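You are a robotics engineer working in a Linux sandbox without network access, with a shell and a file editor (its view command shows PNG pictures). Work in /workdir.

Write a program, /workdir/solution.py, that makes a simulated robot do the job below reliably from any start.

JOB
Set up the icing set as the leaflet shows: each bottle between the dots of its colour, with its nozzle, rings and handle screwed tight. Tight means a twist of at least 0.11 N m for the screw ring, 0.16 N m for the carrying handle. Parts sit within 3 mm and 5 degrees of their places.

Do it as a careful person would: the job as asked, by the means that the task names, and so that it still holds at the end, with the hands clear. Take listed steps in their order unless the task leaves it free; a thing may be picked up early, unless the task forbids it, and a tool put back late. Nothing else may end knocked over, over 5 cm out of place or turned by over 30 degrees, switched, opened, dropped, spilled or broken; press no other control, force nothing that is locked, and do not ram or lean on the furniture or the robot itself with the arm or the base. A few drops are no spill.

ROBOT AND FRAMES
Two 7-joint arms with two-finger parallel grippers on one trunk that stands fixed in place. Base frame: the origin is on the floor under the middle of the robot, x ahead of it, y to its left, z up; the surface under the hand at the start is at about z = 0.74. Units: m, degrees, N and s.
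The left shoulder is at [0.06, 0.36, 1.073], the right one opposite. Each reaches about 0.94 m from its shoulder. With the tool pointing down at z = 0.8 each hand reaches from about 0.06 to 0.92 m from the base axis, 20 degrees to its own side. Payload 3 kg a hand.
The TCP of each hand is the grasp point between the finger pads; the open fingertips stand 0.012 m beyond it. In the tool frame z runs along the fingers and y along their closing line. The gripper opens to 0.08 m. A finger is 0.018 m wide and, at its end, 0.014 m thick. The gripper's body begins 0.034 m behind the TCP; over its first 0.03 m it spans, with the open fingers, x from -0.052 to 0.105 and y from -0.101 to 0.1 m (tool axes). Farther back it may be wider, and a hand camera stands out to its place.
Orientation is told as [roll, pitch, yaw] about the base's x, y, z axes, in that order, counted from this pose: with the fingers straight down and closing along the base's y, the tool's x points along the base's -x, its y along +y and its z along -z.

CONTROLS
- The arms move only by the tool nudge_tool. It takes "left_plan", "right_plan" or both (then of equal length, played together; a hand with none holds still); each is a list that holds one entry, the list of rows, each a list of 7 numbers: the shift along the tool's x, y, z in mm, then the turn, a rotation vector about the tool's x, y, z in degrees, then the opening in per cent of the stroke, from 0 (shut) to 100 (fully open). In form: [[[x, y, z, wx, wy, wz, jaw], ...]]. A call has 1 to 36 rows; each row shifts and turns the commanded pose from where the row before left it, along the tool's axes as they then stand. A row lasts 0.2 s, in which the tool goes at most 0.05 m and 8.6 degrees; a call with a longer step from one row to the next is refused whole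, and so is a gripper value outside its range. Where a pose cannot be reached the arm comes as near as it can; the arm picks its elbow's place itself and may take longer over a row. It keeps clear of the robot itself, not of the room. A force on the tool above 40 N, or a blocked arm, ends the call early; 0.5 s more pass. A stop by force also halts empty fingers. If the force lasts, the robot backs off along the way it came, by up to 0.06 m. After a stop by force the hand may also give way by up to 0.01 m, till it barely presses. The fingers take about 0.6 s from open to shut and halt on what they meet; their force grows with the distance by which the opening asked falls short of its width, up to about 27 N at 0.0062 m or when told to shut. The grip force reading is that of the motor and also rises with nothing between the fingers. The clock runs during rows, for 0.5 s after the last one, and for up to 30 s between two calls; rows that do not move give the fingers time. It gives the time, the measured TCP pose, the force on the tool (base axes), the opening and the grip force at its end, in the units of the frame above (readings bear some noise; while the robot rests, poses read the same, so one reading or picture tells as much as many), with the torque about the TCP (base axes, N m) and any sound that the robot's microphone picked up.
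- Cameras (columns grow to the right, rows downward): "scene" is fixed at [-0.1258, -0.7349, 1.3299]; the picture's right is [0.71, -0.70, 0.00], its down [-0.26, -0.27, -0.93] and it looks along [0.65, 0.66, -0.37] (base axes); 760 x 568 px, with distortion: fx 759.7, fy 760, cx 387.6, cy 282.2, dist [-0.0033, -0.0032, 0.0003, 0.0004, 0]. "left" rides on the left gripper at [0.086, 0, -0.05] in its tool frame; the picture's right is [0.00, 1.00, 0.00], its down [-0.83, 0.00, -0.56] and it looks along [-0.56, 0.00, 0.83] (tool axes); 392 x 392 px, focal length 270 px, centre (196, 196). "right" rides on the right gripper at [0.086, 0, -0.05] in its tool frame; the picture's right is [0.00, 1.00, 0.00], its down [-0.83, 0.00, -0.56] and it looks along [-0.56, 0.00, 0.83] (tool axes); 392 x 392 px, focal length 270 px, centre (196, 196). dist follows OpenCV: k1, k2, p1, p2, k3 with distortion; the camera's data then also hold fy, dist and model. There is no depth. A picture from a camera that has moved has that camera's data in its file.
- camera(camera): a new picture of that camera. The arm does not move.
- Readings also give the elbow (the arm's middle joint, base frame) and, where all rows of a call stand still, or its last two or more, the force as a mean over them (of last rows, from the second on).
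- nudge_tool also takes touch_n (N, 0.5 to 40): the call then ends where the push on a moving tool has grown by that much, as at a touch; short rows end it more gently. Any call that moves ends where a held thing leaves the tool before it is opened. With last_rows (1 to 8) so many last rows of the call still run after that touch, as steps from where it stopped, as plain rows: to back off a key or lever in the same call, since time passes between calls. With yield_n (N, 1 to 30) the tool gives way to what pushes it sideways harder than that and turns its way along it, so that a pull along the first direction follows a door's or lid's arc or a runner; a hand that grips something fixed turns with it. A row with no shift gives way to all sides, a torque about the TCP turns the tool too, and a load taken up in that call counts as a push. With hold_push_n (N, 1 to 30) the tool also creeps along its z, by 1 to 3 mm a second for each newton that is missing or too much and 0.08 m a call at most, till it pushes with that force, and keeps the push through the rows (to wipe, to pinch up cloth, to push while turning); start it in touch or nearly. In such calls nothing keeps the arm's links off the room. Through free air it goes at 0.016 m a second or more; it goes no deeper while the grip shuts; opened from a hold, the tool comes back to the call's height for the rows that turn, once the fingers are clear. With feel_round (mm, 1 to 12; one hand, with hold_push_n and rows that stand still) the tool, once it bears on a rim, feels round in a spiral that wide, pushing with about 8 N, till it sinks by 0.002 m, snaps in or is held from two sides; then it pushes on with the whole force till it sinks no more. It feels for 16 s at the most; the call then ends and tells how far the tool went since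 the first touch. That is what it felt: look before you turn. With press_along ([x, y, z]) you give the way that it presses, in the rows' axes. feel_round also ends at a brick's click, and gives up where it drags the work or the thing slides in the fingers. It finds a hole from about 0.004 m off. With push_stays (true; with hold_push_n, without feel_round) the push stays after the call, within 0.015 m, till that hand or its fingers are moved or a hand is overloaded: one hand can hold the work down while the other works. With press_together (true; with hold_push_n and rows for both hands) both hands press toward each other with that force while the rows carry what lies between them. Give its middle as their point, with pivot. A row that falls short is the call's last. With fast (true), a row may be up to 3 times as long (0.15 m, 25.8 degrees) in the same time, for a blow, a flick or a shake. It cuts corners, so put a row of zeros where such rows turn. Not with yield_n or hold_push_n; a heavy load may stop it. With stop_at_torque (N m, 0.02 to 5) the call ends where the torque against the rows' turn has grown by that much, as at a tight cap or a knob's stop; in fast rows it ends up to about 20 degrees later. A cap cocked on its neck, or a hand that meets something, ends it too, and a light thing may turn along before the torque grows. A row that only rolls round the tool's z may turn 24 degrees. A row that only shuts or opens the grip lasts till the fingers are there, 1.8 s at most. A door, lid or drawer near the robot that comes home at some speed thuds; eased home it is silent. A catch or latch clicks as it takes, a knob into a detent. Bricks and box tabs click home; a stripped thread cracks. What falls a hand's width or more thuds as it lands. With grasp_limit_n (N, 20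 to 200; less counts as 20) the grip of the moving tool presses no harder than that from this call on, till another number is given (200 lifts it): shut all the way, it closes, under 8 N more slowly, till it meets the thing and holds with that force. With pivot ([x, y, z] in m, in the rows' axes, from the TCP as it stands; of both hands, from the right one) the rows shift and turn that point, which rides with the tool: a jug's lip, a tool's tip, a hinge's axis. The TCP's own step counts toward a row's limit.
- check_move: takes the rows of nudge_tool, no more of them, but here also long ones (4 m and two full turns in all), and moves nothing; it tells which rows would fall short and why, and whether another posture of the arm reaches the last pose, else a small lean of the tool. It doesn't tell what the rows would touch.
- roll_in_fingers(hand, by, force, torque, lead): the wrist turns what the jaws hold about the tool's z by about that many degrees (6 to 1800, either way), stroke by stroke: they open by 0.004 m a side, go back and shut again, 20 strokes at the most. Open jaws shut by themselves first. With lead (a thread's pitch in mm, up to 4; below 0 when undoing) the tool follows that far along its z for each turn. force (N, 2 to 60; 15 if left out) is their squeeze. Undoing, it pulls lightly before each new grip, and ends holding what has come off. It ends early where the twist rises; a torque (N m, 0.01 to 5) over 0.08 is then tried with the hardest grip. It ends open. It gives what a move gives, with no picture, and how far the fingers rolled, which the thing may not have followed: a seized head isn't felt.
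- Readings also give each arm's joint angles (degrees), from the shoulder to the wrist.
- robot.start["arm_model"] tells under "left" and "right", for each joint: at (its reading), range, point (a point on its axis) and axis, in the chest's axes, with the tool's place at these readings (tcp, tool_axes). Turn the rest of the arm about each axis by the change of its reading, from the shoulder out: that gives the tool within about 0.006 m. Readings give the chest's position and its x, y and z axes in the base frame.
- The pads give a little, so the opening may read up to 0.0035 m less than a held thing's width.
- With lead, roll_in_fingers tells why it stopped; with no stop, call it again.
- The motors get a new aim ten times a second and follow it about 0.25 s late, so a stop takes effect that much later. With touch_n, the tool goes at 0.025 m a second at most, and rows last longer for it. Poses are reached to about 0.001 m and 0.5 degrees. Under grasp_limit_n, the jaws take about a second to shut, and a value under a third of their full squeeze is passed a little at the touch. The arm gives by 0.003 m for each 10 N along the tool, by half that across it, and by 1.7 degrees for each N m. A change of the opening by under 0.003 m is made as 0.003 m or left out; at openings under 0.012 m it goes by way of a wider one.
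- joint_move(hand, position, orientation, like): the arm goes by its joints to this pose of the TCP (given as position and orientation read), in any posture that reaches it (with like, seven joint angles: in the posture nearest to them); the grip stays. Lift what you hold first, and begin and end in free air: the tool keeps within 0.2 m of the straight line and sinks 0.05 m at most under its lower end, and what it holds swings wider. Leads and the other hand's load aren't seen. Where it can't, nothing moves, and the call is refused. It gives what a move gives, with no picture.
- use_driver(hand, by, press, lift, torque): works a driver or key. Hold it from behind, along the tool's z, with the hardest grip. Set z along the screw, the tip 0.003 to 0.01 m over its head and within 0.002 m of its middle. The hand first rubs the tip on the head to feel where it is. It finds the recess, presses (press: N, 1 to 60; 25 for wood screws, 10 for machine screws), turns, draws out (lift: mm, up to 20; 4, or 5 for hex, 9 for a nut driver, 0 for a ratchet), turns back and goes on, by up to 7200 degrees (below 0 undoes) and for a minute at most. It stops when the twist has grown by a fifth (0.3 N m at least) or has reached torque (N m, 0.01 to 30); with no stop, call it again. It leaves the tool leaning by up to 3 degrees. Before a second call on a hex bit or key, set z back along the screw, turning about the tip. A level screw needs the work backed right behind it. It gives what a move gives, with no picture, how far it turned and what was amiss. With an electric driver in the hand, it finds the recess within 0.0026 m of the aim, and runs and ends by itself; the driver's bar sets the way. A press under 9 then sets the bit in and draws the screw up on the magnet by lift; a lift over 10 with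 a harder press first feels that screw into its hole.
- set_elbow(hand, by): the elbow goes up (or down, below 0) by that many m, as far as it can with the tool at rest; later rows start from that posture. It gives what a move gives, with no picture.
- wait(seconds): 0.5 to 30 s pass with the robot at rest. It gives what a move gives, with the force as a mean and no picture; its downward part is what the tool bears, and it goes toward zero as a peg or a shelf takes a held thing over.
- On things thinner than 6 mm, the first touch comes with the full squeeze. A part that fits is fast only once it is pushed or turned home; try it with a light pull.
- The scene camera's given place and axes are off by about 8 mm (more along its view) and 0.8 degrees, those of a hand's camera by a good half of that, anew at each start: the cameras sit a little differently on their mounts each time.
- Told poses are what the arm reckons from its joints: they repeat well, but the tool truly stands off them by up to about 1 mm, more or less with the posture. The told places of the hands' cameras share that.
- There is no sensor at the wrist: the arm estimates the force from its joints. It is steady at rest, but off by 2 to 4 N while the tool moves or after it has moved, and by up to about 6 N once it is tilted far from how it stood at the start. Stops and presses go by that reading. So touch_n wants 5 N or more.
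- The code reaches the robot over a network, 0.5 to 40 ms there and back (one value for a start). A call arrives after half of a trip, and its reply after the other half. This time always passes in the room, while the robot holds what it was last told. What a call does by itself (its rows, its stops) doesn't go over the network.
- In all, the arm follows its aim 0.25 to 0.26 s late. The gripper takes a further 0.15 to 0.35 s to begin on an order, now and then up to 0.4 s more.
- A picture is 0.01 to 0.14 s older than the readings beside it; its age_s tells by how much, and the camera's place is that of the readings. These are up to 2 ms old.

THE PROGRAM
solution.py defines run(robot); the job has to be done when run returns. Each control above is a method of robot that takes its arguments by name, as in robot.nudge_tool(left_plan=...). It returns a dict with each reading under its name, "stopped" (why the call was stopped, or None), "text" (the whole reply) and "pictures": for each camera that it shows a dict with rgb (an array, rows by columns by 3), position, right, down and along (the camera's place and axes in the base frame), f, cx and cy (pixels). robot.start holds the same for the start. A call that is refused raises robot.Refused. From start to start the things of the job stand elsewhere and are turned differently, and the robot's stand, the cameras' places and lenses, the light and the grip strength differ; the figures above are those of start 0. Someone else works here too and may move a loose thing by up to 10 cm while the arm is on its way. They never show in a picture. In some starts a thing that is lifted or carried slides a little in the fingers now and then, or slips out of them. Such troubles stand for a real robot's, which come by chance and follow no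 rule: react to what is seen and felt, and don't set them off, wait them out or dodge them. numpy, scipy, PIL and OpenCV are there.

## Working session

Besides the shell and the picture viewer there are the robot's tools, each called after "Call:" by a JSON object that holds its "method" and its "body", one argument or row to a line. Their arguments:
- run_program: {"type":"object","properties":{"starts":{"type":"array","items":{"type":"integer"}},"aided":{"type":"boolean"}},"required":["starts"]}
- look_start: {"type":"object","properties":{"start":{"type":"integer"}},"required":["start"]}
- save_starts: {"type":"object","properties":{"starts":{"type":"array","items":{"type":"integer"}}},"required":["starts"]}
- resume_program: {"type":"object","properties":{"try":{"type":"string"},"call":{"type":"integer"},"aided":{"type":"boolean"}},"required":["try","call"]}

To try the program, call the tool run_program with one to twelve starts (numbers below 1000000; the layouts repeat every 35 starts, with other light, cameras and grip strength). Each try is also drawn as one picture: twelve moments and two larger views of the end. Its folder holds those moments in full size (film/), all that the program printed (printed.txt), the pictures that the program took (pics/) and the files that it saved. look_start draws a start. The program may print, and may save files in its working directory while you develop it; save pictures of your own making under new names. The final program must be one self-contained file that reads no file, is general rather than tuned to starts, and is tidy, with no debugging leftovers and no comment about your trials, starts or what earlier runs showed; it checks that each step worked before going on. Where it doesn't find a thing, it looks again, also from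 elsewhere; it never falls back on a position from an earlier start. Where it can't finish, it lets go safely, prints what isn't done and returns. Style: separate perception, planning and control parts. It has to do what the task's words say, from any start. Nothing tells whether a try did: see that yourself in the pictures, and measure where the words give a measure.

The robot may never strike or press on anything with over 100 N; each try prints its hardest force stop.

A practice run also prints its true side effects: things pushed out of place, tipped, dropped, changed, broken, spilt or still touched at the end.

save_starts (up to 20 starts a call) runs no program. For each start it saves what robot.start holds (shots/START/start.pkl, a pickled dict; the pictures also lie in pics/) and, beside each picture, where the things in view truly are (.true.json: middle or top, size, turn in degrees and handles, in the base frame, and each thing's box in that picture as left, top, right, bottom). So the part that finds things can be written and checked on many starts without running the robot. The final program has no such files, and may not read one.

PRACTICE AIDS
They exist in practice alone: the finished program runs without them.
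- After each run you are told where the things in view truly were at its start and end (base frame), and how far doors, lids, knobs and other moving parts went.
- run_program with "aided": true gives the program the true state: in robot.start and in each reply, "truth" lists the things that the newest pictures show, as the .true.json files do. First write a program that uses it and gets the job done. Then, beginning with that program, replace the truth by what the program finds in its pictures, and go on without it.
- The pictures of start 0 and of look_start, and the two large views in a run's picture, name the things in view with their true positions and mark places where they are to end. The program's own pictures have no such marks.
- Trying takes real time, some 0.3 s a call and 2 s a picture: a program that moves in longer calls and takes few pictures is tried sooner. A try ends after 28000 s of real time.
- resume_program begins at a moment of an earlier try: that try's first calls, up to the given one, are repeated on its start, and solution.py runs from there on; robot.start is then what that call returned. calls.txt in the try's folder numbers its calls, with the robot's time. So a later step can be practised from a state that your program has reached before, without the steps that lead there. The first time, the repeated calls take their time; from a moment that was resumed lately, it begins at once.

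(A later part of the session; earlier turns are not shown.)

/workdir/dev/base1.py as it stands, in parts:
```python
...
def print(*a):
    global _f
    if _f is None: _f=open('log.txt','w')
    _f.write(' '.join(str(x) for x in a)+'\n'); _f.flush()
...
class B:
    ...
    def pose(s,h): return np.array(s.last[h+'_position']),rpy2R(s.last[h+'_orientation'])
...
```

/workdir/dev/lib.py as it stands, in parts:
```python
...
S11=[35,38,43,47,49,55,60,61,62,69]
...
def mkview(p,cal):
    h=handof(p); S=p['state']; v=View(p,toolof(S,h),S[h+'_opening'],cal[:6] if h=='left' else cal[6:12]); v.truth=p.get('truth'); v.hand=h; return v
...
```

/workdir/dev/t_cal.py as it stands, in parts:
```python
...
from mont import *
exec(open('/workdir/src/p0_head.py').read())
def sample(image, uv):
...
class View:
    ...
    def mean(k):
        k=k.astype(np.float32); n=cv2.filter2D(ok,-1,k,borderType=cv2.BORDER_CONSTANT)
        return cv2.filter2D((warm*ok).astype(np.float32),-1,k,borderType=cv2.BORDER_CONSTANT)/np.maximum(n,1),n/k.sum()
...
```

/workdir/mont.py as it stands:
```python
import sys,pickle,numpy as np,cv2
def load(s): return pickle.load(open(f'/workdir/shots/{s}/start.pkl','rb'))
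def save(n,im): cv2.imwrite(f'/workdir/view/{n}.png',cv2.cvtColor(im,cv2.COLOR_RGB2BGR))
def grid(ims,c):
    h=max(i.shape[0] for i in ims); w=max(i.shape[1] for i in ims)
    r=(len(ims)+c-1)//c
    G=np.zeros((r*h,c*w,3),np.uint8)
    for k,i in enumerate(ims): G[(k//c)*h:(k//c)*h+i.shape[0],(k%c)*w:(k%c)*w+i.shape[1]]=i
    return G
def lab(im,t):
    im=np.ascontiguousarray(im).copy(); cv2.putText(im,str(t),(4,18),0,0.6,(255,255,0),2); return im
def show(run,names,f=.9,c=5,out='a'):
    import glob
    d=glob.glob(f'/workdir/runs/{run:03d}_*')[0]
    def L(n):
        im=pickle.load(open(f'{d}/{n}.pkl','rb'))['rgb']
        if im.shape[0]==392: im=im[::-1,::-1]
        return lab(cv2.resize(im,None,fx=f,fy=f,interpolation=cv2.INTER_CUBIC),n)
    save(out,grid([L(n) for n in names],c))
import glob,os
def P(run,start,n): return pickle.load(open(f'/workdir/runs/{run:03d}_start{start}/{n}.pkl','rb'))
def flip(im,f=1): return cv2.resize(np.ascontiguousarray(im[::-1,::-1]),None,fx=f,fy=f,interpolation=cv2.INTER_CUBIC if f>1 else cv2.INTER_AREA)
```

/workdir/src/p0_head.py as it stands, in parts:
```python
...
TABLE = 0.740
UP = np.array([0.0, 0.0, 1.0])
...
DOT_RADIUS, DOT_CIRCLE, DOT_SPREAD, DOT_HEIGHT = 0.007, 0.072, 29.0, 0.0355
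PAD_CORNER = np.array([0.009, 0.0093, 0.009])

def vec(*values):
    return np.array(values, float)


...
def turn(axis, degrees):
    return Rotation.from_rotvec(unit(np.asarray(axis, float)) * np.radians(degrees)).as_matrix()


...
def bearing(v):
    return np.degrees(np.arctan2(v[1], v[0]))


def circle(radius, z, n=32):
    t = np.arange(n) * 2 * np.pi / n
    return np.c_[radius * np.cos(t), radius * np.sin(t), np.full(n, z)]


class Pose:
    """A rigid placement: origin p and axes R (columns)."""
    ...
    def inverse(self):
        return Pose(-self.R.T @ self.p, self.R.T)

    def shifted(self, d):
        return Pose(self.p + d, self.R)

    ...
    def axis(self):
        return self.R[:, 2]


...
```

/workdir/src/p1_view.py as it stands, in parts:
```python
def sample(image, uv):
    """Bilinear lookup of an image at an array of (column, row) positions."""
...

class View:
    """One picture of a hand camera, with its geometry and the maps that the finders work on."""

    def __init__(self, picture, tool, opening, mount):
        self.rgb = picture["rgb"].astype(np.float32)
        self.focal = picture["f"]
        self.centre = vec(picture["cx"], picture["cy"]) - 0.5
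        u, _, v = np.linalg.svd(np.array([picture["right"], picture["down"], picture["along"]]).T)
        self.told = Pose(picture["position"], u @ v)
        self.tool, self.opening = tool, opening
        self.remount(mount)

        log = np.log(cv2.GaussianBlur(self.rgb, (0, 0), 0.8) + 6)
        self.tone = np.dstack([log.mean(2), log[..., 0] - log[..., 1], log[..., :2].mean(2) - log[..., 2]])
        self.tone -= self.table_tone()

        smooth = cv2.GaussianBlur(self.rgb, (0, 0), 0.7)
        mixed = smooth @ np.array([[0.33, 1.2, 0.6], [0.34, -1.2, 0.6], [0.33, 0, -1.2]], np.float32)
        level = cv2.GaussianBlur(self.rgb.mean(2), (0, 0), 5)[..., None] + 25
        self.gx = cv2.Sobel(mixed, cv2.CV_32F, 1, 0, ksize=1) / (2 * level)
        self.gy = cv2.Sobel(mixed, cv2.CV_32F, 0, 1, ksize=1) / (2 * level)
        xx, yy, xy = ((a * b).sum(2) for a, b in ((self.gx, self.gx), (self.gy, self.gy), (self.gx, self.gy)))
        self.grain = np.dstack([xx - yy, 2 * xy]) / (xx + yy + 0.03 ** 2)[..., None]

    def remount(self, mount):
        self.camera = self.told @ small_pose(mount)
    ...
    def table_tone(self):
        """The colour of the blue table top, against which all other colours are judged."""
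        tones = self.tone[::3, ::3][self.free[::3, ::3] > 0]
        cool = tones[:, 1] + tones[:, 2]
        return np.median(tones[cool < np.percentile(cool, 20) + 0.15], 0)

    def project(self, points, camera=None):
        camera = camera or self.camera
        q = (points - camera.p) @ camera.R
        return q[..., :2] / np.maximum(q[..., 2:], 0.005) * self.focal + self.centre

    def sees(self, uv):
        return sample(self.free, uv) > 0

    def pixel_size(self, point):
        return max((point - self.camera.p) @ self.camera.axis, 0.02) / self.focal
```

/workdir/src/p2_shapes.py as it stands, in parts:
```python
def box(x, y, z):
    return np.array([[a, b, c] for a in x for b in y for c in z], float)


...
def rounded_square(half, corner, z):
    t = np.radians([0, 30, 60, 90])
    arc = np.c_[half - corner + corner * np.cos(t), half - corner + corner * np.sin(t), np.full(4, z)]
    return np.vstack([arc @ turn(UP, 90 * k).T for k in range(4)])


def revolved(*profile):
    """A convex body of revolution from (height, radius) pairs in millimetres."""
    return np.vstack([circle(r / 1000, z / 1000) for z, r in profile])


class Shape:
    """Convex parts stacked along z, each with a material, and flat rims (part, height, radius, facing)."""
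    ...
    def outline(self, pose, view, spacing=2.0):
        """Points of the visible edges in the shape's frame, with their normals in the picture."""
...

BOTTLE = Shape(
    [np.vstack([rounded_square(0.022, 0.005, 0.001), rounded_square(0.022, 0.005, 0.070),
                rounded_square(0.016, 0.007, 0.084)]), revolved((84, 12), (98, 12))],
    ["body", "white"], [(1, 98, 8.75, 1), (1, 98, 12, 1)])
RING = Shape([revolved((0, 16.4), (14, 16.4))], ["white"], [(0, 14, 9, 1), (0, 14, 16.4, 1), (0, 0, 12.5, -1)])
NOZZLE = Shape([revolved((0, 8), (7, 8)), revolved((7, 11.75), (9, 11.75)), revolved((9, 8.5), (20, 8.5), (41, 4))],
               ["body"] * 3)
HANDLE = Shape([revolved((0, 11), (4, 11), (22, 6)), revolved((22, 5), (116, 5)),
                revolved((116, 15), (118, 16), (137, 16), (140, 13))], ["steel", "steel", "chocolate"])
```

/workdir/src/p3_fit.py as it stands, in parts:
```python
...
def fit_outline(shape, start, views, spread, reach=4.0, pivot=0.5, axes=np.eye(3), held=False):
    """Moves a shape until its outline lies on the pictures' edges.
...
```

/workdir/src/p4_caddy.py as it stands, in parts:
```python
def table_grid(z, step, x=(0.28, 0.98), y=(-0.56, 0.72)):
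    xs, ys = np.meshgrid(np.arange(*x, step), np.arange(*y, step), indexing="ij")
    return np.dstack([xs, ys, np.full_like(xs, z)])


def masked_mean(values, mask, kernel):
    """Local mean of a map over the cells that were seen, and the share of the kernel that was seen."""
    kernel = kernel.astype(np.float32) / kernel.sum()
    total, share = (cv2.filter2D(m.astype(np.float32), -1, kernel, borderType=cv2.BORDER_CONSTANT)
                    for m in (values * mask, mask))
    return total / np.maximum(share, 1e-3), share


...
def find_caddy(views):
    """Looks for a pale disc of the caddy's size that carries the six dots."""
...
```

View /workdir/view/a.png

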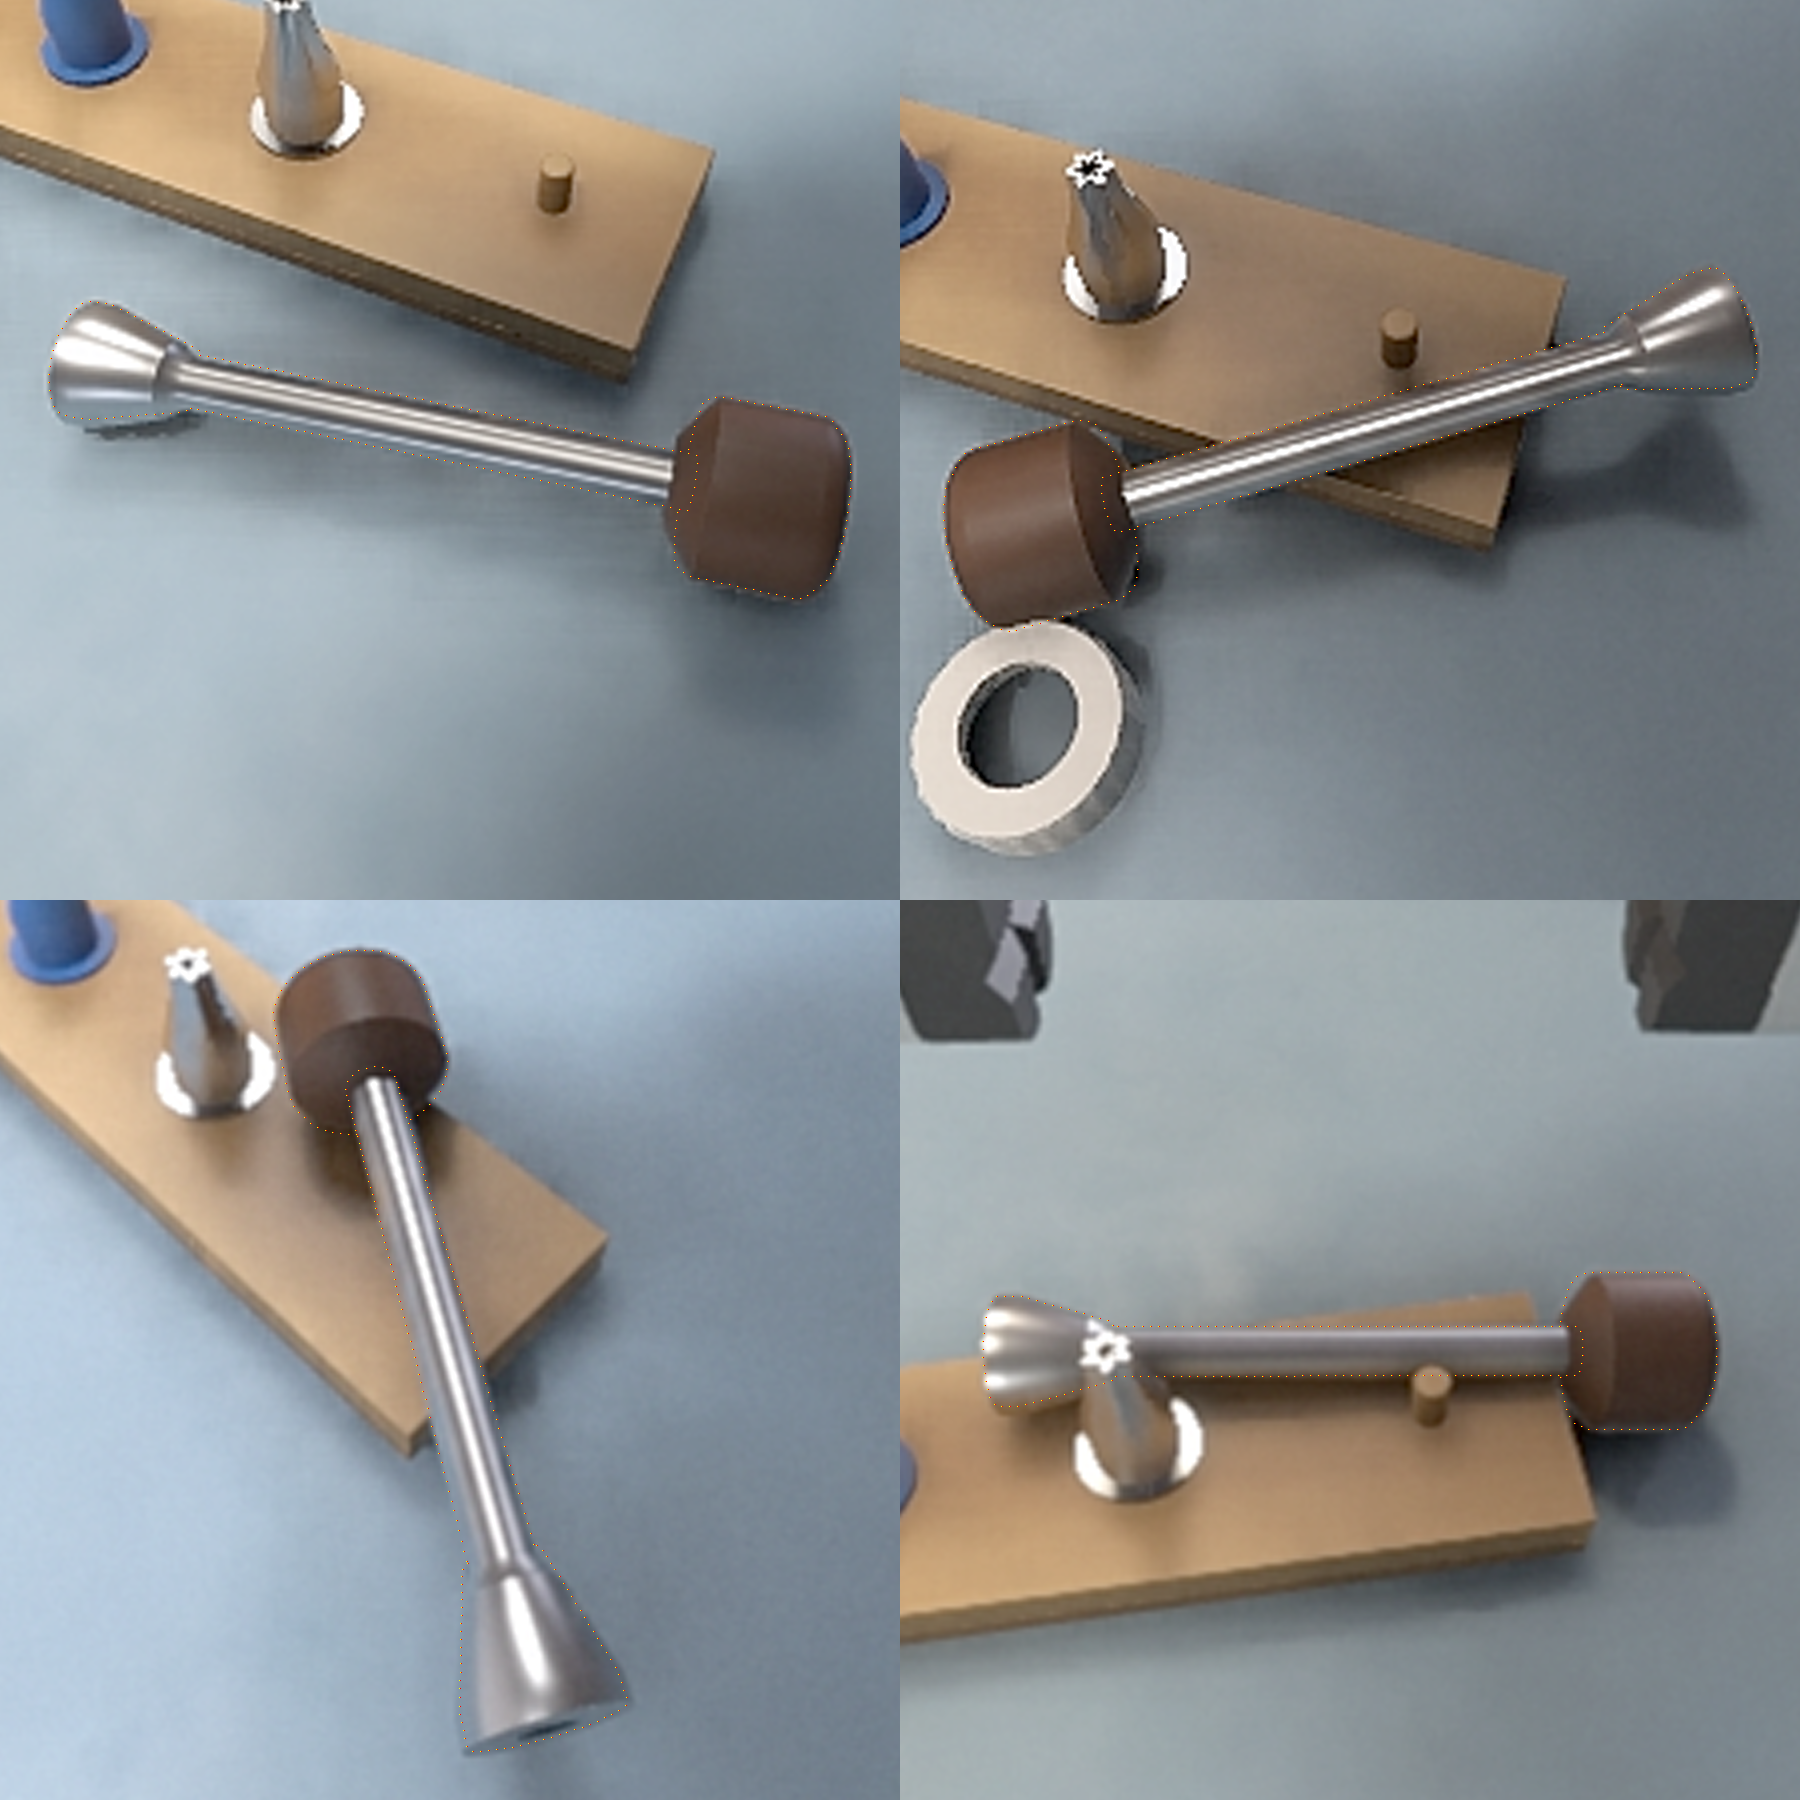

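```bash
cd /workdir && python - <<'E'
s=open('src/p2_shapes.py').read()
i=s.index('BOTTLE = Shape(')
s=s[:i]+'''BOTTLE = Shape(
    [np.vstack([rounded_square(0.0217, 0.005, 0.0005), rounded_square(0.0217, 0.005, 0.0727),
                rounded_square(0.020, 0.005, 0.0788), rounded_square(0.0138, 0.008, 0.085)]),
     revolved((85, 12.45), (98.2, 12.45))],
    ["body", "white"], [(1, 98.2, 8.9, 1), (1, 98.2, 12.45, 1)])
RING = Shape([revolved((0, 16.3), (16, 16.3))], ["white"], [(0, 16, 9.05, 1), (0, 16, 16.3, 1), (0, 0, 13, -1)])
NOZZLE = Shape([revolved((0, 8), (7, 8)), revolved((7, 12), (9, 12)), revolved((9, 8.4), (19.5, 8.4), (40.8, 3))],
               ["body"] * 3)
HANDLE = Shape([revolved((0, 12), (4, 12), (20, 7.5), (24, 5)), revolved((24, 5), (112, 5)),
                revolved((112, 7), (118, 16.1), (137, 16.1), (140, 13.2))], ["steel", "steel", "wood"])
RACK = Shape([box((-0.110, 0.110), (-0.028, 0.028), (0, RACK_HEIGHT))], ["wood"])
'''
open('src/p2_shapes.py','w').write(s)
s=open('src/p0_head.py').read()
s=s.replace("PAD_CORNER =","RACK_HEIGHT, RACK_HOLES, RACK_PEG, SPIGOT = 0.014, (-0.085, -0.030, 0.025), 0.083, 0.007\nPAD_CORNER =")
s=s.replace("def circle(","""def ramp(x, low, high):
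    return np.clip((x - low) / (high - low), 0, 1)


def circle(""")
open('src/p0_head.py','w').write(s)
s=open('src/p1_view.py').read()
s=s.replace("""    def project(self, points""",'''    def shows(self, colour):
        """How well each pixel matches a named colour, from 0 to 1."""
        if colour not in self.colour_maps:
            light, red, yellow = np.moveaxis(self.tone, 2, 0)
            self.colour_maps[colour] = COLOUR_RULES[colour](light, red, yellow - red).astype(np.float32)
        return self.colour_maps[colour]

    def project(self, points''')
s=s.replace("        self.tone -= self.table_tone()\n","        self.tone -= self.table_tone()\n        self.colour_maps = {}\n")
s=s.replace("/ (xx + yy + 0.03 ** 2)[..., None]\n","/ (xx + yy + 0.03 ** 2)[..., None]\n        self.grain = cv2.GaussianBlur(self.grain, (0, 0), 1.0)\n")
s=s.replace("class View:",'''def local_contrast(light):
    """How far each pixel's brightness stands off its surroundings."""
    coarse = cv2.medianBlur(np.uint8(np.clip(128 + 60 * light, 0, 255)), 31)
    return np.abs(light - (coarse - 128.0) / 60)


# Each rule takes log brightness, redness and yellowness beyond redness, all relative to the table top.
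COLOUR_RULES = {
    "table": lambda light, red, tint: ramp(np.hypot(red, red + tint), 0.12, 0.06),
    "pink": lambda light, red, tint: ramp(tint, -0.15, -0.28) * ramp(red, 0.25, 0.4),
    "green": lambda light, red, tint: ramp(tint, 0.15, 0.3) * ramp(red, 0.08, -0.02),
    "chocolate": lambda light, red, tint: ramp(red, 0.14, 0.28) * ramp(abs(tint), 0.2, 0.1) * ramp(light, -0.2, -0.5),
    "blue": lambda light, red, tint: ramp(red + tint, -0.15, -0.35),
    "gold": lambda light, red, tint: ramp(tint, 0.4, 0.65),
    "silver": lambda light, red, tint: (ramp(local_contrast(light), 0.08, 0.25) * ramp(abs(tint - 0.1), 0.4, 0.25)
                                        * ramp(red + tint, -0.2, -0.1)),
    "wood": lambda light, red, tint: ramp(red, 0.22, 0.3) * ramp(abs(tint - 0.28), 0.22, 0.14),
    "white": lambda light, red, tint: (ramp(abs(red - 0.17), 0.12, 0.07) * ramp(abs(tint - 0.04), 0.12, 0.06)
                                       * ramp(light, -0.6, -0.2)),
}


class View:''')
open('src/p1_view.py','w').write(s)
E
cat > src/p5_find.py <<'E'


class Kind:
    """What a sort of part looks like and how it can come to rest.

    patch holds points of its coloured portion; rests holds (tilt, height of the patch's middle, headings).
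    """

    def __init__(self, shape, patch, rests, size):
        self.shape, self.patch, self.rests, self.size = shape, patch, rests, size
        self.middle = vec(0, 0, patch[:, 2].mean())

    def resting(self, xy, tilt, height, direction):
        R = turn(UP, direction) @ turn((0, 1, 0), tilt)
        return Pose(vec(*xy[:2], TABLE + height) - R @ self.middle, R)


ALL_ROUND = range(0, 360, 10)
KINDS = {
    "bottle": Kind(BOTTLE, box((-0.014, 0, 0.014), (-0.014, 0, 0.014), (0.045, 0.06, 0.07)),
                   [(0, 0.0583, range(0, 90, 10)), (90, 0.022, ALL_ROUND)], 0.02),
    "ring": Kind(RING, np.vstack([circle(0.0135, 0.015, 12)]), [(0, 0.015, (0,)), (180, 0.001, (0,))], 0.016),
    "nozzle": Kind(NOZZLE, np.vstack([circle(0.004, z, 6) for z in (0.012, 0.018, 0.024)]),
                   [(0, 0.025, (0,)), (0, 0.018, (0,)), (0, 0.032, (0,)), (106, 0.009, range(0, 360, 15))], 0.009),
    "handle": Kind(HANDLE, np.vstack([circle(0.009, z, 8) for z in (0.122, 0.128, 0.134)]),
                   [(0, 0.142, (0,)), (0, 0.128, (0,)), (88, 0.016, range(0, 360, 6)), (96, 0.016, range(0, 360, 6)),
                    (90, 0.030, range(0, 360, 6))], 0.014),
    "rack": Kind(RACK, box(np.linspace(-0.1, 0.1, 9), (-0.02, 0.02), (RACK_HEIGHT,)),
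                 [(0, RACK_HEIGHT, range(0, 180, 4))], 0.09),
}


def colour_share(kind, colour, pose, views):
    uvs = [view.project(pose @ kind.patch) for view in views]
    values = np.concatenate([sample(view.shows(colour), uv)[view.sees(uv)] for view, uv in zip(views, uvs)])
    return values.mean() if len(values) else 0.0


def colour_spots(views, colour, height, size, allowed, count):
    """The places at one height above the table where the views agree best on a patch of a colour."""
    step = 0.003
    grid = table_grid(TABLE + height, step)
    uvs = [view.project(grid) for view in views]
    seen = np.array([view.sees(uv) for view, uv in zip(views, uvs)])
    shown = np.array([sample(view.shows(colour), uv) for view, uv in zip(views, uvs)])
    agreed = (shown * seen).sum(0) / np.maximum(seen.sum(0), 1)
    n = int(size / step) + 1
    score, share = masked_mean(agreed ** 2, seen.any(0), np.hypot(*np.mgrid[-n:n + 1, -n:n + 1]) * step <= size)
    score = cv2.GaussianBlur(score * ramp(share, 0.2, 0.6), (0, 0), 1.0) * allowed(grid)
    peaks = (score == ndimage.maximum_filter(score, 2 * n + 1)) & (score > 0.06)
    return grid[peaks][np.argsort(-score[peaks])[:count]]


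def slide_outline(shape, pose, views, reach):
    """Slides a shape level with the table to where its outline runs best along the pictures' edges."""
    step = max(1.2 * min(view.pixel_size(pose.p) for view in views), reach / 12)
    offsets = np.arange(-(reach // step), reach // step + 1) * step
    shifts = np.array([[a, b, 0] for a in offsets for b in offsets])
    total, count = np.zeros(len(shifts)), 30
    for view in views:
        points, normals = shape.outline(pose, view, 3.0)
        keep = view.sees(view.project(pose @ points))
        if keep.any():
            nx, ny = normals[keep].T
            grain = sample(view.grain, view.project(pose @ points[keep] + shifts[:, None]))
            total += grain[..., 0] @ (nx * nx - ny * ny) + grain[..., 1] @ (2 * nx * ny)
            count += keep.sum()
    return total.max() / count, pose.shifted(shifts[total.argmax()])


def is_upright(pose):
    return pose.axis[2] > 0.95


def refit(kind, colour, pose, views, slack=0.003):
    """Fits a part near a known pose and rates the result by its edges and its colour."""
    views = [view for view in views if view.sees(view.project(pose @ kind.shape.points)).mean() > 0.3]
    if not views:
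        return Fit(pose, 0.0, 0.0)
    if abs(pose.axis[2]) > 0.95:
        spread, axes = vec(slack, slack, 0.0006, 0.3, 0.3, 5), np.eye(3)
    else:
        spread, axes = vec(slack, slack, 0.004, 0.1, 4, 5), turn(UP, bearing(pose.axis))
    fit = fit_outline(kind.shape, pose, views, spread, axes=axes)
    fit.support *= ramp(colour_share(kind, colour, fit.pose, views), 0.05, 0.35) * ramp(fit.seen, 0.15, 0.5)
    return fit


def find_parts(kind, colour, views, allowed, extra=(), spots=4):
    """All plausible poses of a part in some views, best first; extra holds poses worth trying as well."""
    trials = [[pose] for pose in extra]
    for tilt, height, directions in kind.rests:
        for spot in colour_spots(views, colour, height, kind.size, allowed, spots):
            trials.append([kind.resting(spot, tilt, height, d) for d in directions])
    slid = []
    for poses in trials:
        near = [view for view in views if view.sees(view.project(poses[0] @ kind.patch)).mean() > 0.4]
        if near:
            reach = min(0.7 * kind.size + 0.002, 0.02)
            slid.append(max((slide_outline(kind.shape, pose, near, reach) for pose in poses), key=lambda s: s[0]))
    slid.sort(key=lambda s: -s[0])
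    fits = sorted((refit(kind, colour, pose, views) for _, pose in slid[:2 * spots]), key=lambda f: -f.support)
    distinct = []
    for fit in fits:
        middle = fit.pose @ kind.middle
        if allowed(middle) and all(np.linalg.norm(middle - other.pose @ kind.middle) > 0.028 for other in distinct):
            distinct.append(fit)
    return distinct


def find_leaflet(views):
    """The middle of the leaflet's foot edge, with x pointing behind it: a pale strip with table before it."""
    step = 0.004
    grid = table_grid(TABLE, step, x=(0.45, 1.05))
    uvs = [view.project(grid) for view in views]
    table, pale = (np.max([sample(view.shows(c), uv) * view.sees(uv) for view, uv in zip(views, uvs)], 0)
                   for c in ("table", "white"))
    evidence = (pale * (1 - table) - table).astype(np.float32)
    cells = np.dstack([*np.mgrid[-64:65, -64:65] * step, np.zeros((129, 129))])
    best = (0.35, None)
    for direction in range(-44, 45, 2):
        behind, aside, _ = np.moveaxis(cells @ turn(UP, direction), 2, 0)
        board = (behind > 0) & (behind < 0.024) & (abs(aside) < LEAFLET_WIDTH / 2)
        around = (behind > -0.016) & (behind < 0.024) & (abs(aside) < LEAFLET_WIDTH / 2 + 0.03) & ~board
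        kernel = (board / board.sum() - around / around.sum()) / 2
        score = cv2.filter2D(evidence, -1, kernel.astype(np.float32), borderType=cv2.BORDER_CONSTANT)
        if score.max() > best[0]:
            best = (score.max(), Pose(grid.reshape(-1, 3)[score.argmax()], turn(UP, direction)))
    return best[1]
E
sed -i 's/^PAD_CORNER =/LEAFLET_WIDTH, LEAFLET_HEIGHT, LEAFLET_DEPTH = 0.42, 0.265, 0.135\nPAD_CORNER =/' src/p0_head.py
cat > dev/t_find.py <<'E'
from lib import *
import time
CAL=pickle.load(open('/workdir/dev/cal11b.pkl','rb'))
for st in [int(a) for a in sys.argv[1:]] or S11:
    V=[mkview(P(11,st,n),CAL[st]) for n in ['sl0','sl1','sr0','sr1']]
    T={}
    for v in V:
        for t in v.truth: T[(t['name'],tuple(t['centre']))]=t
    T=list(T.values()); t0=time.time()
    L=find_leaflet(V); tl=[t for t in T if 'leaflet' in t['name']][0]; c=find_caddy(V)
    print(st,'leaflet',np.round(turn(UP,tl['yaw']+90).T@(L.p-tl['centre']),3),round(bearing(L.R[:,0])-tl['yaw']-90,1))
    def allowed(X):
        q=L.inverse()@X
        return ~((q[...,0]>0)&(abs(q[...,1])<.22))&(np.linalg.norm(X[...,:2]-c.p[:2],axis=-1)>.095)&(X[...,1]>-.45)
    rack=None
    for k,col,key,n in[('rack','wood','rack',1),('bottle','pink','pink',1),('bottle','green','green',1),('bottle','chocolate','choc',1),('ring','white','screw',3),('nozzle','blue','blue',1),('nozzle','gold','gold',1),('nozzle','silver','silver',1),('handle','chocolate','handle',1)]:
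        K=KINDS[k]; t1=time.time(); ex=[]
        if k=='nozzle': ex=[Pose(rack@vec(s*x,0,.007)) for x in RACK_HOLES for s in(-1,1)]
        F=find_parts(K,col,V,allowed,ex,spots=n+2)
        if k=='rack': rack=F[0].pose
        s=''
        for f in F[:n+1]:
            m=f.pose@vec(0,0,K.shape.height/2); t=min((t for t in T if key in t['name']),key=lambda t:np.linalg.norm(m-t['centre']))
            s+=' | %.2f %s t%.0f/%d'%(f.support,np.round((m-t['centre'])*1e3).astype(int),np.degrees(np.arccos(f.pose.axis[2]))//1,t['tilt'])
            if k=='bottle': s+=' y%.0f'%((bearing(f.pose.R[:,0])-t['yaw']+45)%90-45)
        print('  %-7s %.1fs'%(key,time.time()-t1),s)
E
cd dev; (python t_find.py 35 38 43 47 49 > /tmp/a.txt &  python t_find.py 55 60 61 62 69 > /tmp/b.txt; wait); cat /tmp/a.txt /tmp/b.txt
```

```text
35 leaflet [-0.095  0.002 -0.133] 0.0
  rack    1.3s  | 0.95 [ 1  0 -6] t0/0 | 0.51 [-218 -378   -6] t0/0
  pink    0.5s  | 0.88 [0 0 0] t0/0 y-1 | 0.30 [ 26 -11 -24] t92/0 y-5
  green   0.3s  | 0.91 [-1  0  0] t0/0 y0 | 0.27 [  1  15 -27] t91/0 y-1
  choc    0.9s  | 0.89 [0 1 0] t0/0 y-1 | 0.42 [ 25  34 -30] t90/0 y33
  screw   0.2s  | 0.56 [ 3 -2  1] t179/0 | 0.51 [-1 -1  1] t179/0
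  blue    0.6s  | 0.91 [0 0 1] t0/0 | 0.00 [  0 -55   0] t0/0
  gold    0.6s  | 0.86 [0 0 0] t0/0 | 0.46 [-356 -523  -19] t106/0
  silver  0.7s  | 0.86 [0 0 0] t0/0 | 0.36 [ -55 -118  -14] t107/0
  handle  2.8s  | 0.58 [-1  0  0] t87/87 | 0.18 [ 166 -266   10] t94/87
38 leaflet [-0.098 -0.002 -0.133] 1.0
  rack    1.0s  | 0.83 [ 0  1 -6] t0/0 | 0.22 [246 744  -6] t0/0
  pink    0.5s  | 0.90 [-1  1  1] t0/0 y-0 | 0.38 [ 21  -7 -24] t87/0 y1
  green   0.6s  | 0.88 [-1  1  1] t0/0 y1 | 0.26 [ -6  -9 -23] t96/0 y3
  choc    0.7s  | 0.77 [-1  1  0] t0/0 y-2 | 0.44 [ -11 -606  -28] t92/0 y-26
  screw   0.3s  | 0.53 [1 0 1] t179/0
  blue    0.4s  | 0.93 [0 1 1] t0/0 | 0.00 [ 3 56  1] t0/0
  gold    0.5s  | 0.85 [0 1 1] t0/0 | 0.00 [ -3 -54   1] t0/0
  silver  0.6s  | 0.74 [1 1 1] t0/0 | 0.50 [-137   12   -7] t0/0
  handle  2.6s  | 0.62 [-1 -2  7] t87/81
43 leaflet [-0.093 -0.    -0.133] -1.0
  rack    0.7s  | 0.77 [ 1  0 -6] t0/0 | 0.03 [194  84  -6] t0/0
  pink    0.6s  | 0.87 [0 0 1] t0/0 y-0 | 0.22 [  3   4 -29] t90/0 y-36
  green   0.5s  | 0.79 [0 0 1] t0/0 y0 | 0.25 [  0  -7 -28] t85/0 y13
  choc    0.6s  | 0.71 [ 0 -1  0] t0/0 y1 | 0.31 [ 194 -604  -29] t85/0 y44
  screw   0.3s  | 0.35 [276 579   1] t179/0
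  blue    0.4s  | 0.92 [2 0 1] t0/0 | 0.00 [ -3 -55   1] t0/0
  gold    0.5s  | 0.82 [ 2 -1  1] t0/0 | 0.00 [  -7 -110    1] t0/0
  silver  0.6s  | 0.82 [1 0 1] t0/0 | 0.54 [-235  597    0] t0/0
  handle  2.3s  | 0.66 [ 2  0 -3] t89/94 | 0.46 [-217  632   64] t0/94
47 leaflet [-0.095  0.    -0.133] -1.0
  rack    1.1s  | 0.69 [ 1  0 -6] t0/0 | 0.54 [-135 -325   -6] t0/0
  pink    0.3s  | 0.86 [1 1 0] t0/0 y-0 | 0.43 [ 27   6 -26] t95/0 y3
  green   0.5s  | 0.86 [1 1 0] t0/0 y-1 | 0.29 [  6  -9 -22] t94/0 y18
  choc    0.9s  | 0.77 [0 0 0] t0/0 y2 | 0.32 [ 413 -942  -26] t94/0 y12
  screw   0.3s  | 0.90 [0 1 1] t0/0 | 0.37 [400 562   1] t179/0 | 0.26 [351 532   1] t0/0
  blue    0.5s  | 0.89 [0 2 1] t0/0 | 0.00 [-10 -53   0] t0/0
  gold    0.4s  | 0.78 [0 1 0] t0/0 | 0.00 [-11 -52   1] t0/0
  silver  0.4s  | 0.85 [1 1 0] t0/0 | 0.71 [-10 -56   0] t0/0
  handle  1.8s  | 0.72 [0 0 0] t0/0 | 0.41 [-138  662  -14] t0/0
49 leaflet [-0.095 -0.001 -0.133] 0.0
  rack    0.7s  | 0.68 [ 2  0 -6] t0/0 | 0.00 [302 640  -6] t0/0
  pink    0.6s  | 0.90 [1 0 1] t0/0 y-1 | 0.35 [ 26   1 -28] t87/0 y-2
  green   0.5s  | 0.85 [0 0 0] t0/0 y-2 | 0.30 [ 13 -14 -32] t91/0 y-4
  choc    0.7s  | 0.92 [ 0 -1  0] t0/0 y-1 | 0.44 [-40 291 -27] t90/0 y8
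  screw   0.3s  | 0.51 [ 0 -4  1] t179/0 | 0.00 [288 131   1] t179/0
  blue    0.6s  | 0.95 [1 0 1] t0/0 | 0.00 [  3 -56   1] t0/0
  gold    0.5s  | 0.91 [2 0 0] t0/0 | 0.00 [  3 -55   1] t0/0
  silver  0.7s  | 0.86 [  3 -59   1] t0/0 | 0.84 [ 2 -1  1] t0/0
  handle  1.7s  | 0.92 [1 0 0] t0/0 | 0.61 [269 804 -53] t89/0
55 leaflet [-0.096 -0.001 -0.133] 0.0
  rack    0.5s  | 0.89 [ 1 -1 -6] t0/0
  pink    0.5s  | 0.94 [ 1 -1  0] t0/0 y-1 | 0.36 [ 21 -14 -27] t99/0 y6
  green   0.6s  | 0.83 [1 0 1] t0/0 y1 | 0.29 [ 11   0 -32] t87/0 y-1
  choc    1.0s  | 0.83 [0 0 1] t0/0 y0 | 0.40 [-75 371 -27] t90/0 y-43
  screw   0.4s  | 0.88 [1 0 1] t0/0 | 0.56 [0 0 1] t179/0 | 0.51 [ 1 -3  1] t179/0 | 0.19 [249  54   1] t179/0
  blue    0.4s  | 0.92 [1 1 1] t0/0
  gold    0.3s  | 0.88 [0 0 0] t0/0 | 0.00 [ 15 -53   1] t0/0
  silver  0.5s  | 0.63 [-295  218   -7] t0/0 | 0.60 [-143   -9    7] t0/0
  handle  1.9s  | 0.59 [1 0 2] t95/94 | 0.39 [-140  967   -5] t88/94
60 leaflet [-0.097 -0.004 -0.133] 1.0
  rack    0.2s  | 0.76 [ 1  1 -6] t0/0
  pink    0.5s  | 0.80 [0 2 1] t0/0 y-1 | 0.32 [  5  23 -24] t91/0 y41
  green   0.5s  | 0.78 [0 1 1] t0/0 y0 | 0.26 [  5   4 -30] t92/0 y-9
  choc    0.8s  | 0.77 [1 2 0] t0/0 y-2 | 0.48 [-14   0 -31] t89/0 y36
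  screw   0.3s  | 0.49 [1 1 1] t179/0 | 0.46 [2 2 1] t179/0 | 0.10 [331 657   1] t179/0
  blue    0.4s  | 0.97 [ 5  0 -7] t0/0 | 0.00 [-25 -48   0] t0/0
  gold    0.5s  | 0.79 [1 1 0] t0/0 | 0.00 [-51 -96   0] t0/0
  silver  0.5s  | 0.79 [1 1 0] t0/0 | 0.61 [ 21 615   7] t0/0
  handle  2.4s  | 0.60 [ 1  1 -4] t90/92 | 0.34 [ 55 595  -1] t89/92Traceback (most recent call last):
  File "/workdir/dev/t_find.py", line 10, in <module>
    L=find_leaflet(V); tl=[t for t in T if 'leaflet' in t['name']][0]; c=find_caddy(V)
                          ~~~~~~~~~~~~~~~~~~~~~~~~~~~~~~~~~~~~~~~~^^^
IndexError: list index out of range
```

```bash
cd /workdir && tail -n 28 runs/007_start1/log.txt | cut -c1-330; echo ======; cut -c1-330 runs/008_start1/log.txt | head -20; echo =====; cut -c1-330 runs/010_start1/log.txt; python - <<'E'
from mont import *
s=load(0); print(s['arm_model']['right'])
E
```

```text
    TRUE chocolate icing bottle [0.544, 0.164, 0.835] -24.0 0 [0.786, 0.884]
    57.9 [0.545, 0.1646, 0.8192] [-0.1, 0.1, -24.3] F [0.2, -0.6, -0.7] T [0.01, 0.24, -0.06] op 0.0439 gf 27.1 stop stopped in row 21 (left hand): the force on the tool changed by as much as was asked; the commanded pose now lies on the row's line, as far along as the tool got {'stopped in row 21 (left hand)': "the force on the
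    TRUE chocolate icing bottle [0.544, 0.164, 0.799] -24.0 0 [0.75, 0.848]
left grip 75 open 0.0598 gf 0.0 F [0.6, -0.6, -0.3] None 59.0
    TRUE marble caddy [0.567, 0.215, 0.764] 95.0 0 [0.74, 0.789]
    TRUE chocolate icing bottle [0.544, 0.164, 0.799] -24.0 0 [0.75, 0.848]
left move [ 0.677 -0.021  0.771] err [ 1.3  0.5 -0.3] ang [ 0.1 -0.1 -0.1] F [0.5, -1.1, -0.8] stop None t 67.4
left grip 0 open 0.0164 gf 26.8 F [0.8, -1.1, -0.8] None 69.2
    TRUE blue leaf nozzle [0.676, -0.021, 0.947] -91.0 0 [0.926, 0.967]
left move [0.5348 0.2595 0.885 ] err [ 0.  -0.3 -0.9] ang [-0.2 -0.   0.2] F [-0.2, 0.3, 2.4] stop None t 78.3
    TRUE blue leaf nozzle [0.535, 0.259, 0.881] 29.0 0 [0.861, 0.902]
    81.5 [0.5346, 0.2596, 0.8644] [-0.1, 0.1, 30.2] F [0.7, 0.7, 1.3] T [-0.08, 0.14, -0.15] op 0.0164 gf 26.5 stop stopped in row 13 (left hand): the force on the tool changed by as much as was asked; the commanded pose now lies on the row's line, as far along as the tool got {'stopped in row 13 (left hand)': "the force on the 
    TRUE blue leaf nozzle [0.535, 0.259, 0.862] 29.0 0 [0.841, 0.882]
left grip 45 open 0.0364 gf 0.0 F [1.2, 0.3, 1.2] None 82.7
    TRUE green icing bottle [0.534, 0.26, 0.799] -54.0 0 [0.75, 0.848]
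    TRUE blue leaf nozzle [0.535, 0.259, 0.861] 29.0 0 [0.841, 0.882]
left move [ 0.475 -0.018  0.757] err [-0.2  0.2 -0.5] ang [ 0.3 -0.2 -0. ] F [0.8, -0.3, 1.3] stop None t 88.7
left grip 0 open 0.0333 gf 27.1 F [0.9, -0.4, 1.1] None 89.8
left move [0.5348 0.2595 0.905 ] err [-0.3  0.1 -0.1] ang [-0.1 -0.1  0.1] F [-0.5, 0.7, 3.0] stop None t 95.3
    TRUE screw ring [0.535, 0.26, 0.896] -28.0 0 [0.888, 0.903]
    100.7 [0.5349, 0.2594, 0.864] [-0.1, 0.0, 30.1] F [0.1, 0.5, -1.4] T [-0.21, 0.12, -0.13] op 0.0333 gf 26.8 stop stopped in row 24 (left hand): the force on the tool changed by as much as was asked; the commanded pose now lies on the row's line, as far along as the tool got {'stopped in row 24 (left hand)': "the force on the
    TRUE blue leaf nozzle [0.535, 0.26, 0.861] 29.0 0 [0.841, 0.882]
    TRUE screw ring [0.535, 0.259, 0.855] -28.0 2 [0.847, 0.863]
    143.9 [0.5342, 0.2612, 0.8582] [-0.1, 0.1, -150.4] F [1.1, 1.1, 0.7] T [-0.21, 0.14, -0.05] op 0.0515 gf 0.2 stop None {'fingers rolled': 720.0, 'strokes': 5}
    TRUE marble caddy [0.567, 0.215, 0.764] 95.0 0 [0.74, 0.789]
    TRUE green icing bottle [0.534, 0.261, 0.799] -57.0 0 [0.75, 0.848]
    TRUE blue leaf nozzle [0.534, 0.261, 0.861] 24.0 0 [0.841, 0.882]
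    TRUE screw ring [0.534, 0.261, 0.848] -29.0 0 [0.841, 0.856]
======
0.13
    171.7 [0.5342, 0.2603, 0.8552] [-0.1, 0.4, 178.0] F [0.6, 0.6, 1.1] T [-0.01, 0.14, -0.12] op 0.052 gf 0.0 stop the twist at the wrist rose to the torque asked for {'fingers rolled': 222.0, 'strokes': 4}
    TRUE marble caddy [0.567, 0.215, 0.764] 95.0 0 [0.74, 0.789]
    TRUE green icing bottle [0.534, 0.26, 0.799] -54.0 0 [0.75, 0.848]
    TRUE blue leaf nozzle [0.534, 0.26, 0.861] 27.0 0 [0.841, 0.882]
    TRUE screw ring [0.534, 0.26, 0.846] 63.0 0 [0.839, 0.853]
0.13
    185.1 [0.5342, 0.2604, 0.855] [0.0, 0.5, 162.3] F [-0.1, -1.4, 0.9] T [0.23, 0.08, 0.09] op 0.0502 gf 0.1 stop the twist at the wrist rose to the torque asked for {'fingers rolled': 2.0, 'strokes': 2}
    TRUE marble caddy [0.567, 0.215, 0.764] 95.0 0 [0.74, 0.789]
    TRUE green icing bottle [0.534, 0.26, 0.799] -55.0 0 [0.75, 0.848]
    TRUE blue leaf nozzle [0.534, 0.26, 0.861] 26.0 0 [0.841, 0.882]
    TRUE screw ring [0.534, 0.26, 0.846] 56.0 0 [0.839, 0.853]
0.16
    198.0 [0.5343, 0.2613, 0.8548] [0.1, 0.5, 154.6] F [2.4, 1.1, 2.3] T [-0.24, 0.16, -0.19] op 0.0502 gf 0.1 stop the twist at the wrist rose to the torque asked for {'fingers rolled': 2.0, 'strokes': 2}
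    TRUE marble caddy [0.567, 0.215, 0.764] 95.0 0 [0.74, 0.789]
    TRUE green icing bottle [0.535, 0.26, 0.799] -55.0 0 [0.75, 0.848]
    TRUE blue leaf nozzle [0.535, 0.261, 0.861] 27.0 0 [0.841, 0.882]
    TRUE screw ring [0.535, 0.26, 0.846] 56.0 0 [0.839, 0.853]
0.2
    210.9 [0.5344, 0.2612, 0.855] [-0.1, 0.6, 145.3] F [0.8, 0.9, 0.2] T [-0.05, -0.05, 0.0] op 0.0515 gf 0.0 stop the twist at the wrist rose to the torque asked for {'fingers rolled': 2.0, 'strokes': 2}
=====
[-4.3, -52.2, -8.1, 165.2, -6.8, 66.8, -6.5] [-0.1399, -0.3572, 1.331]
left move [0.5344 0.2611 0.96  ] err [-1.  -1.3  0.1] ang [0. 0. 0.] F [2.6, 0.1, -0.6] stop None t 148.0
left move [ 0.675 -0.134  0.95 ] err [0.6 0.  0.9] ang [0.1 0.1 0.2] F [2.3, 1.7, 0.5] stop None t 153.7
[27.8, 58.9, 23.5, 47.6, -20.5, 76.8, 5.6]
left move [ 0.675 -0.134  0.886] err [ 1.1 -0.3 -0.4] ang [0.1 0.1 0.2] F [2.5, -0.8, 1.1] stop None t 155.1
left grip 0 open 0.0307 gf 26.7 F [2.4, -0.8, 1.0] None 156.7
    TRUE carrying handle [0.675, -0.134, 0.849] -91.0 0 [0.779, 0.92]
    161.2 [0.6202, -0.1002, 0.9297] [0.0, 0.1, -39.8] F [0.2, -0.9, 0.5] T [0.09, 0.11, -0.22] op 0.0307 gf 27.1 stop None {}
    TRUE carrying handle [0.619, -0.1, 0.868] -91.0 0 [0.798, 0.938]
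left move [0.4  0.   0.93] err [ 0.2  1.6 -1.3] ang [-0.1 -0.2 -0.2] F [1.1, -1.5, -0.5] stop None t 163.9
    168.2 [0.4001, 0.0002, 0.8716] [0.1, -0.2, -40.2] F [0.5, 0.4, 0.8] T [-0.04, 0.35, 0.02] op 0.0307 gf 27.4 stop stopped in row 12 (left hand): the force on the tool changed by as much as was asked; the commanded pose now lies on the row's line, as far along as the tool got {'stopped in row 12 (left hand)': "the force on the
    TRUE carrying handle [0.399, 0.0, 0.81] -92.0 0 [0.74, 0.88]
left grip 65 open 0.0517 gf 0.0 F [0.6, 0.5, 0.5] None 169.3
    TRUE carrying handle [0.399, 0.0, 0.81] -92.0 0 [0.74, 0.88]
    TRUE carrying handle [0.399, 0.0, 0.81] -92.0 0 [0.74, 0.88]
left grip 0 open 0.0307 gf 27.1 F [-0.7, -0.2, 0.8] None 182.8
left move [0.5669 0.2149 0.93  ] err [-0.4  0.6  0.2] ang [-0.1 -0.1 -0. ] F [1.6, -0.8, 1.6] stop None t 190.0
    TRUE carrying handle [0.566, 0.214, 0.869] -46.0 1 [0.798, 0.939]
    192.8 [0.5673, 0.2152, 0.9119] [0.0, -0.1, 5.0] F [0.9, -0.3, -0.9] T [0.02, 0.07, -0.17] op 0.0307 gf 27.4 stop stopped in row 11 (left hand): the force on the tool changed by as much as was asked; the commanded pose now lies on the row's line, as far along as the tool got {'stopped in row 11 (left hand)': "the force on the
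    TRUE carrying handle [0.567, 0.215, 0.85] -46.0 0 [0.78, 0.92]
0.19
    235.4 [0.5671, 0.2152, 0.9085] [-0.2, -0.6, -175.6] F [0.3, 0.8, 0.2] T [-0.14, 0.04, 0.1] op 0.0478 gf 0.2 stop None {'fingers rolled': 720.0, 'strokes': 5}
    TRUE marble caddy [0.567, 0.215, 0.764] 95.0 0 [0.74, 0.789]
    TRUE carrying handle [0.567, 0.215, 0.848] -46.0 0 [0.778, 0.918]
0.19
    295.2 [0.567, 0.2152, 0.9052] [-0.7, -0.3, -110.8] F [1.0, 0.8, -0.2] T [0.02, 0.12, -0.11] op 0.0481 gf 0.1 stop the twist at the wrist rose to the torque asked for {'fingers rolled': 679.0, 'strokes': 6}
    TRUE marble caddy [0.567, 0.215, 0.764] 95.0 0 [0.74, 0.789]
    TRUE carrying handle [0.567, 0.215, 0.845] -32.0 0 [0.775, 0.915]
0.19
    307.7 [0.567, 0.2153, 0.9053] [-0.7, -0.2, -115.3] F [0.4, 0.8, 0.4] T [-0.04, 0.14, -0.2] op 0.0478 gf 0.0 stop the twist at the wrist rose to the torque asked for {'fingers rolled': 2.0, 'strokes': 2}
    TRUE marble caddy [0.567, 0.215, 0.764] 95.0 0 [0.74, 0.789]
    TRUE carrying handle [0.567, 0.215, 0.845] -35.0 0 [0.775, 0.915]
0.24
    320.5 [0.5671, 0.2154, 0.9055] [-0.7, -0.1, -122.7] F [0.0, -0.1, -0.1] T [-0.09, 0.09, -0.2] op 0.0478 gf 0.1 stop the twist at the wrist rose to the torque asked for {'fingers rolled': 2.0, 'strokes': 2}
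    TRUE marble caddy [0.567, 0.215, 0.764] 95.0 0 [0.74, 0.789]
    TRUE carrying handle [0.567, 0.215, 0.845] -42.0 0 [0.775, 0.915]
0.3
    333.1 [0.5669, 0.2152, 0.9057] [-0.6, -0.1, -131.3] F [1.1, 0.5, 0.2] T [-0.09, 0.19, -0.03] op 0.0478 gf 0.0 stop the twist at the wrist rose to the torque asked for {'fingers rolled': 2.0, 'strokes': 2}
    TRUE marble caddy [0.567, 0.215, 0.764] 95.0 0 [0.74, 0.789]
    TRUE carrying handle [0.567, 0.215, 0.845] -46.0 0 [0.775, 0.915]
0.5
    341.4 [0.5669, 0.2154, 0.906] [-0.1, -0.6, 168.6] F [1.3, -0.1, -1.4] T [0.0, 0.21, -0.13] op 0.0481 gf 0.1 stop None {'fingers rolled': 60.0, 'strokes': 1}
    TRUE marble caddy [0.567, 0.215, 0.764] 95.0 0 [0.74, 0.789]
    TRUE carrying handle [0.567, 0.215, 0.845] -46.0 0 [0.775, 0.915]
0.8
    356.5 [0.5669, 0.2152, 0.9068] [-0.5, -0.4, 170.0] F [0.9, -0.5, 1.5] T [0.04, 0.21, -0.06] op 0.0478 gf 0.1 stop None {'fingers rolled': 60.0, 'strokes': 2}
    TRUE marble caddy [0.567, 0.215, 0.764] 95.0 0 [0.74, 0.789]
    TRUE carrying handle [0.567, 0.215, 0.845] -47.0 0 [0.775, 0.915]
{'at': [15.22, 8.29, 5.26, 112.42, -0.86, 59.35, 20.88], 'range': [[-164.0, 164.0], [-99.0, 99.0], [-164.0, 164.0], [6.0, 174.0], [-164.0, 164.0], [-33.0, 179.0], [-209.0, 119.0]], 'point': [[0.06, -0.36, 0.0], [0.06, -0.36, 0.0], [0.1039, -0.348, 0.3127], [0.1804, -0.3194, 0.3009], [0.5288, -0.1879, 0.1759], [0.5288, -0.1879, 0.1759], [0.6109, -0.1565, 0.0689]], 'axis': [[0.0, 0.0, 1.0], [-0.2625, 0.9649, 0.0], [0.1391, 0.0378, 0.9896], [-0.349, 0.937, 0.0132], [0.8036, 0.3065, -0.5102], [-0.3562, 0.9344, 0.0003], [-0.0005, 0.0001, -1.0]], 'slides': [False, False, False, False, False, False, False], 'tcp': [0.6109, -0.1565, -0.0311], 'tool_axes': [[-1.0, 0.0003, 0.0005], [0.0003, 1.0, 0.0001], [-0.0005, 0.0001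, -1.0]]}
```

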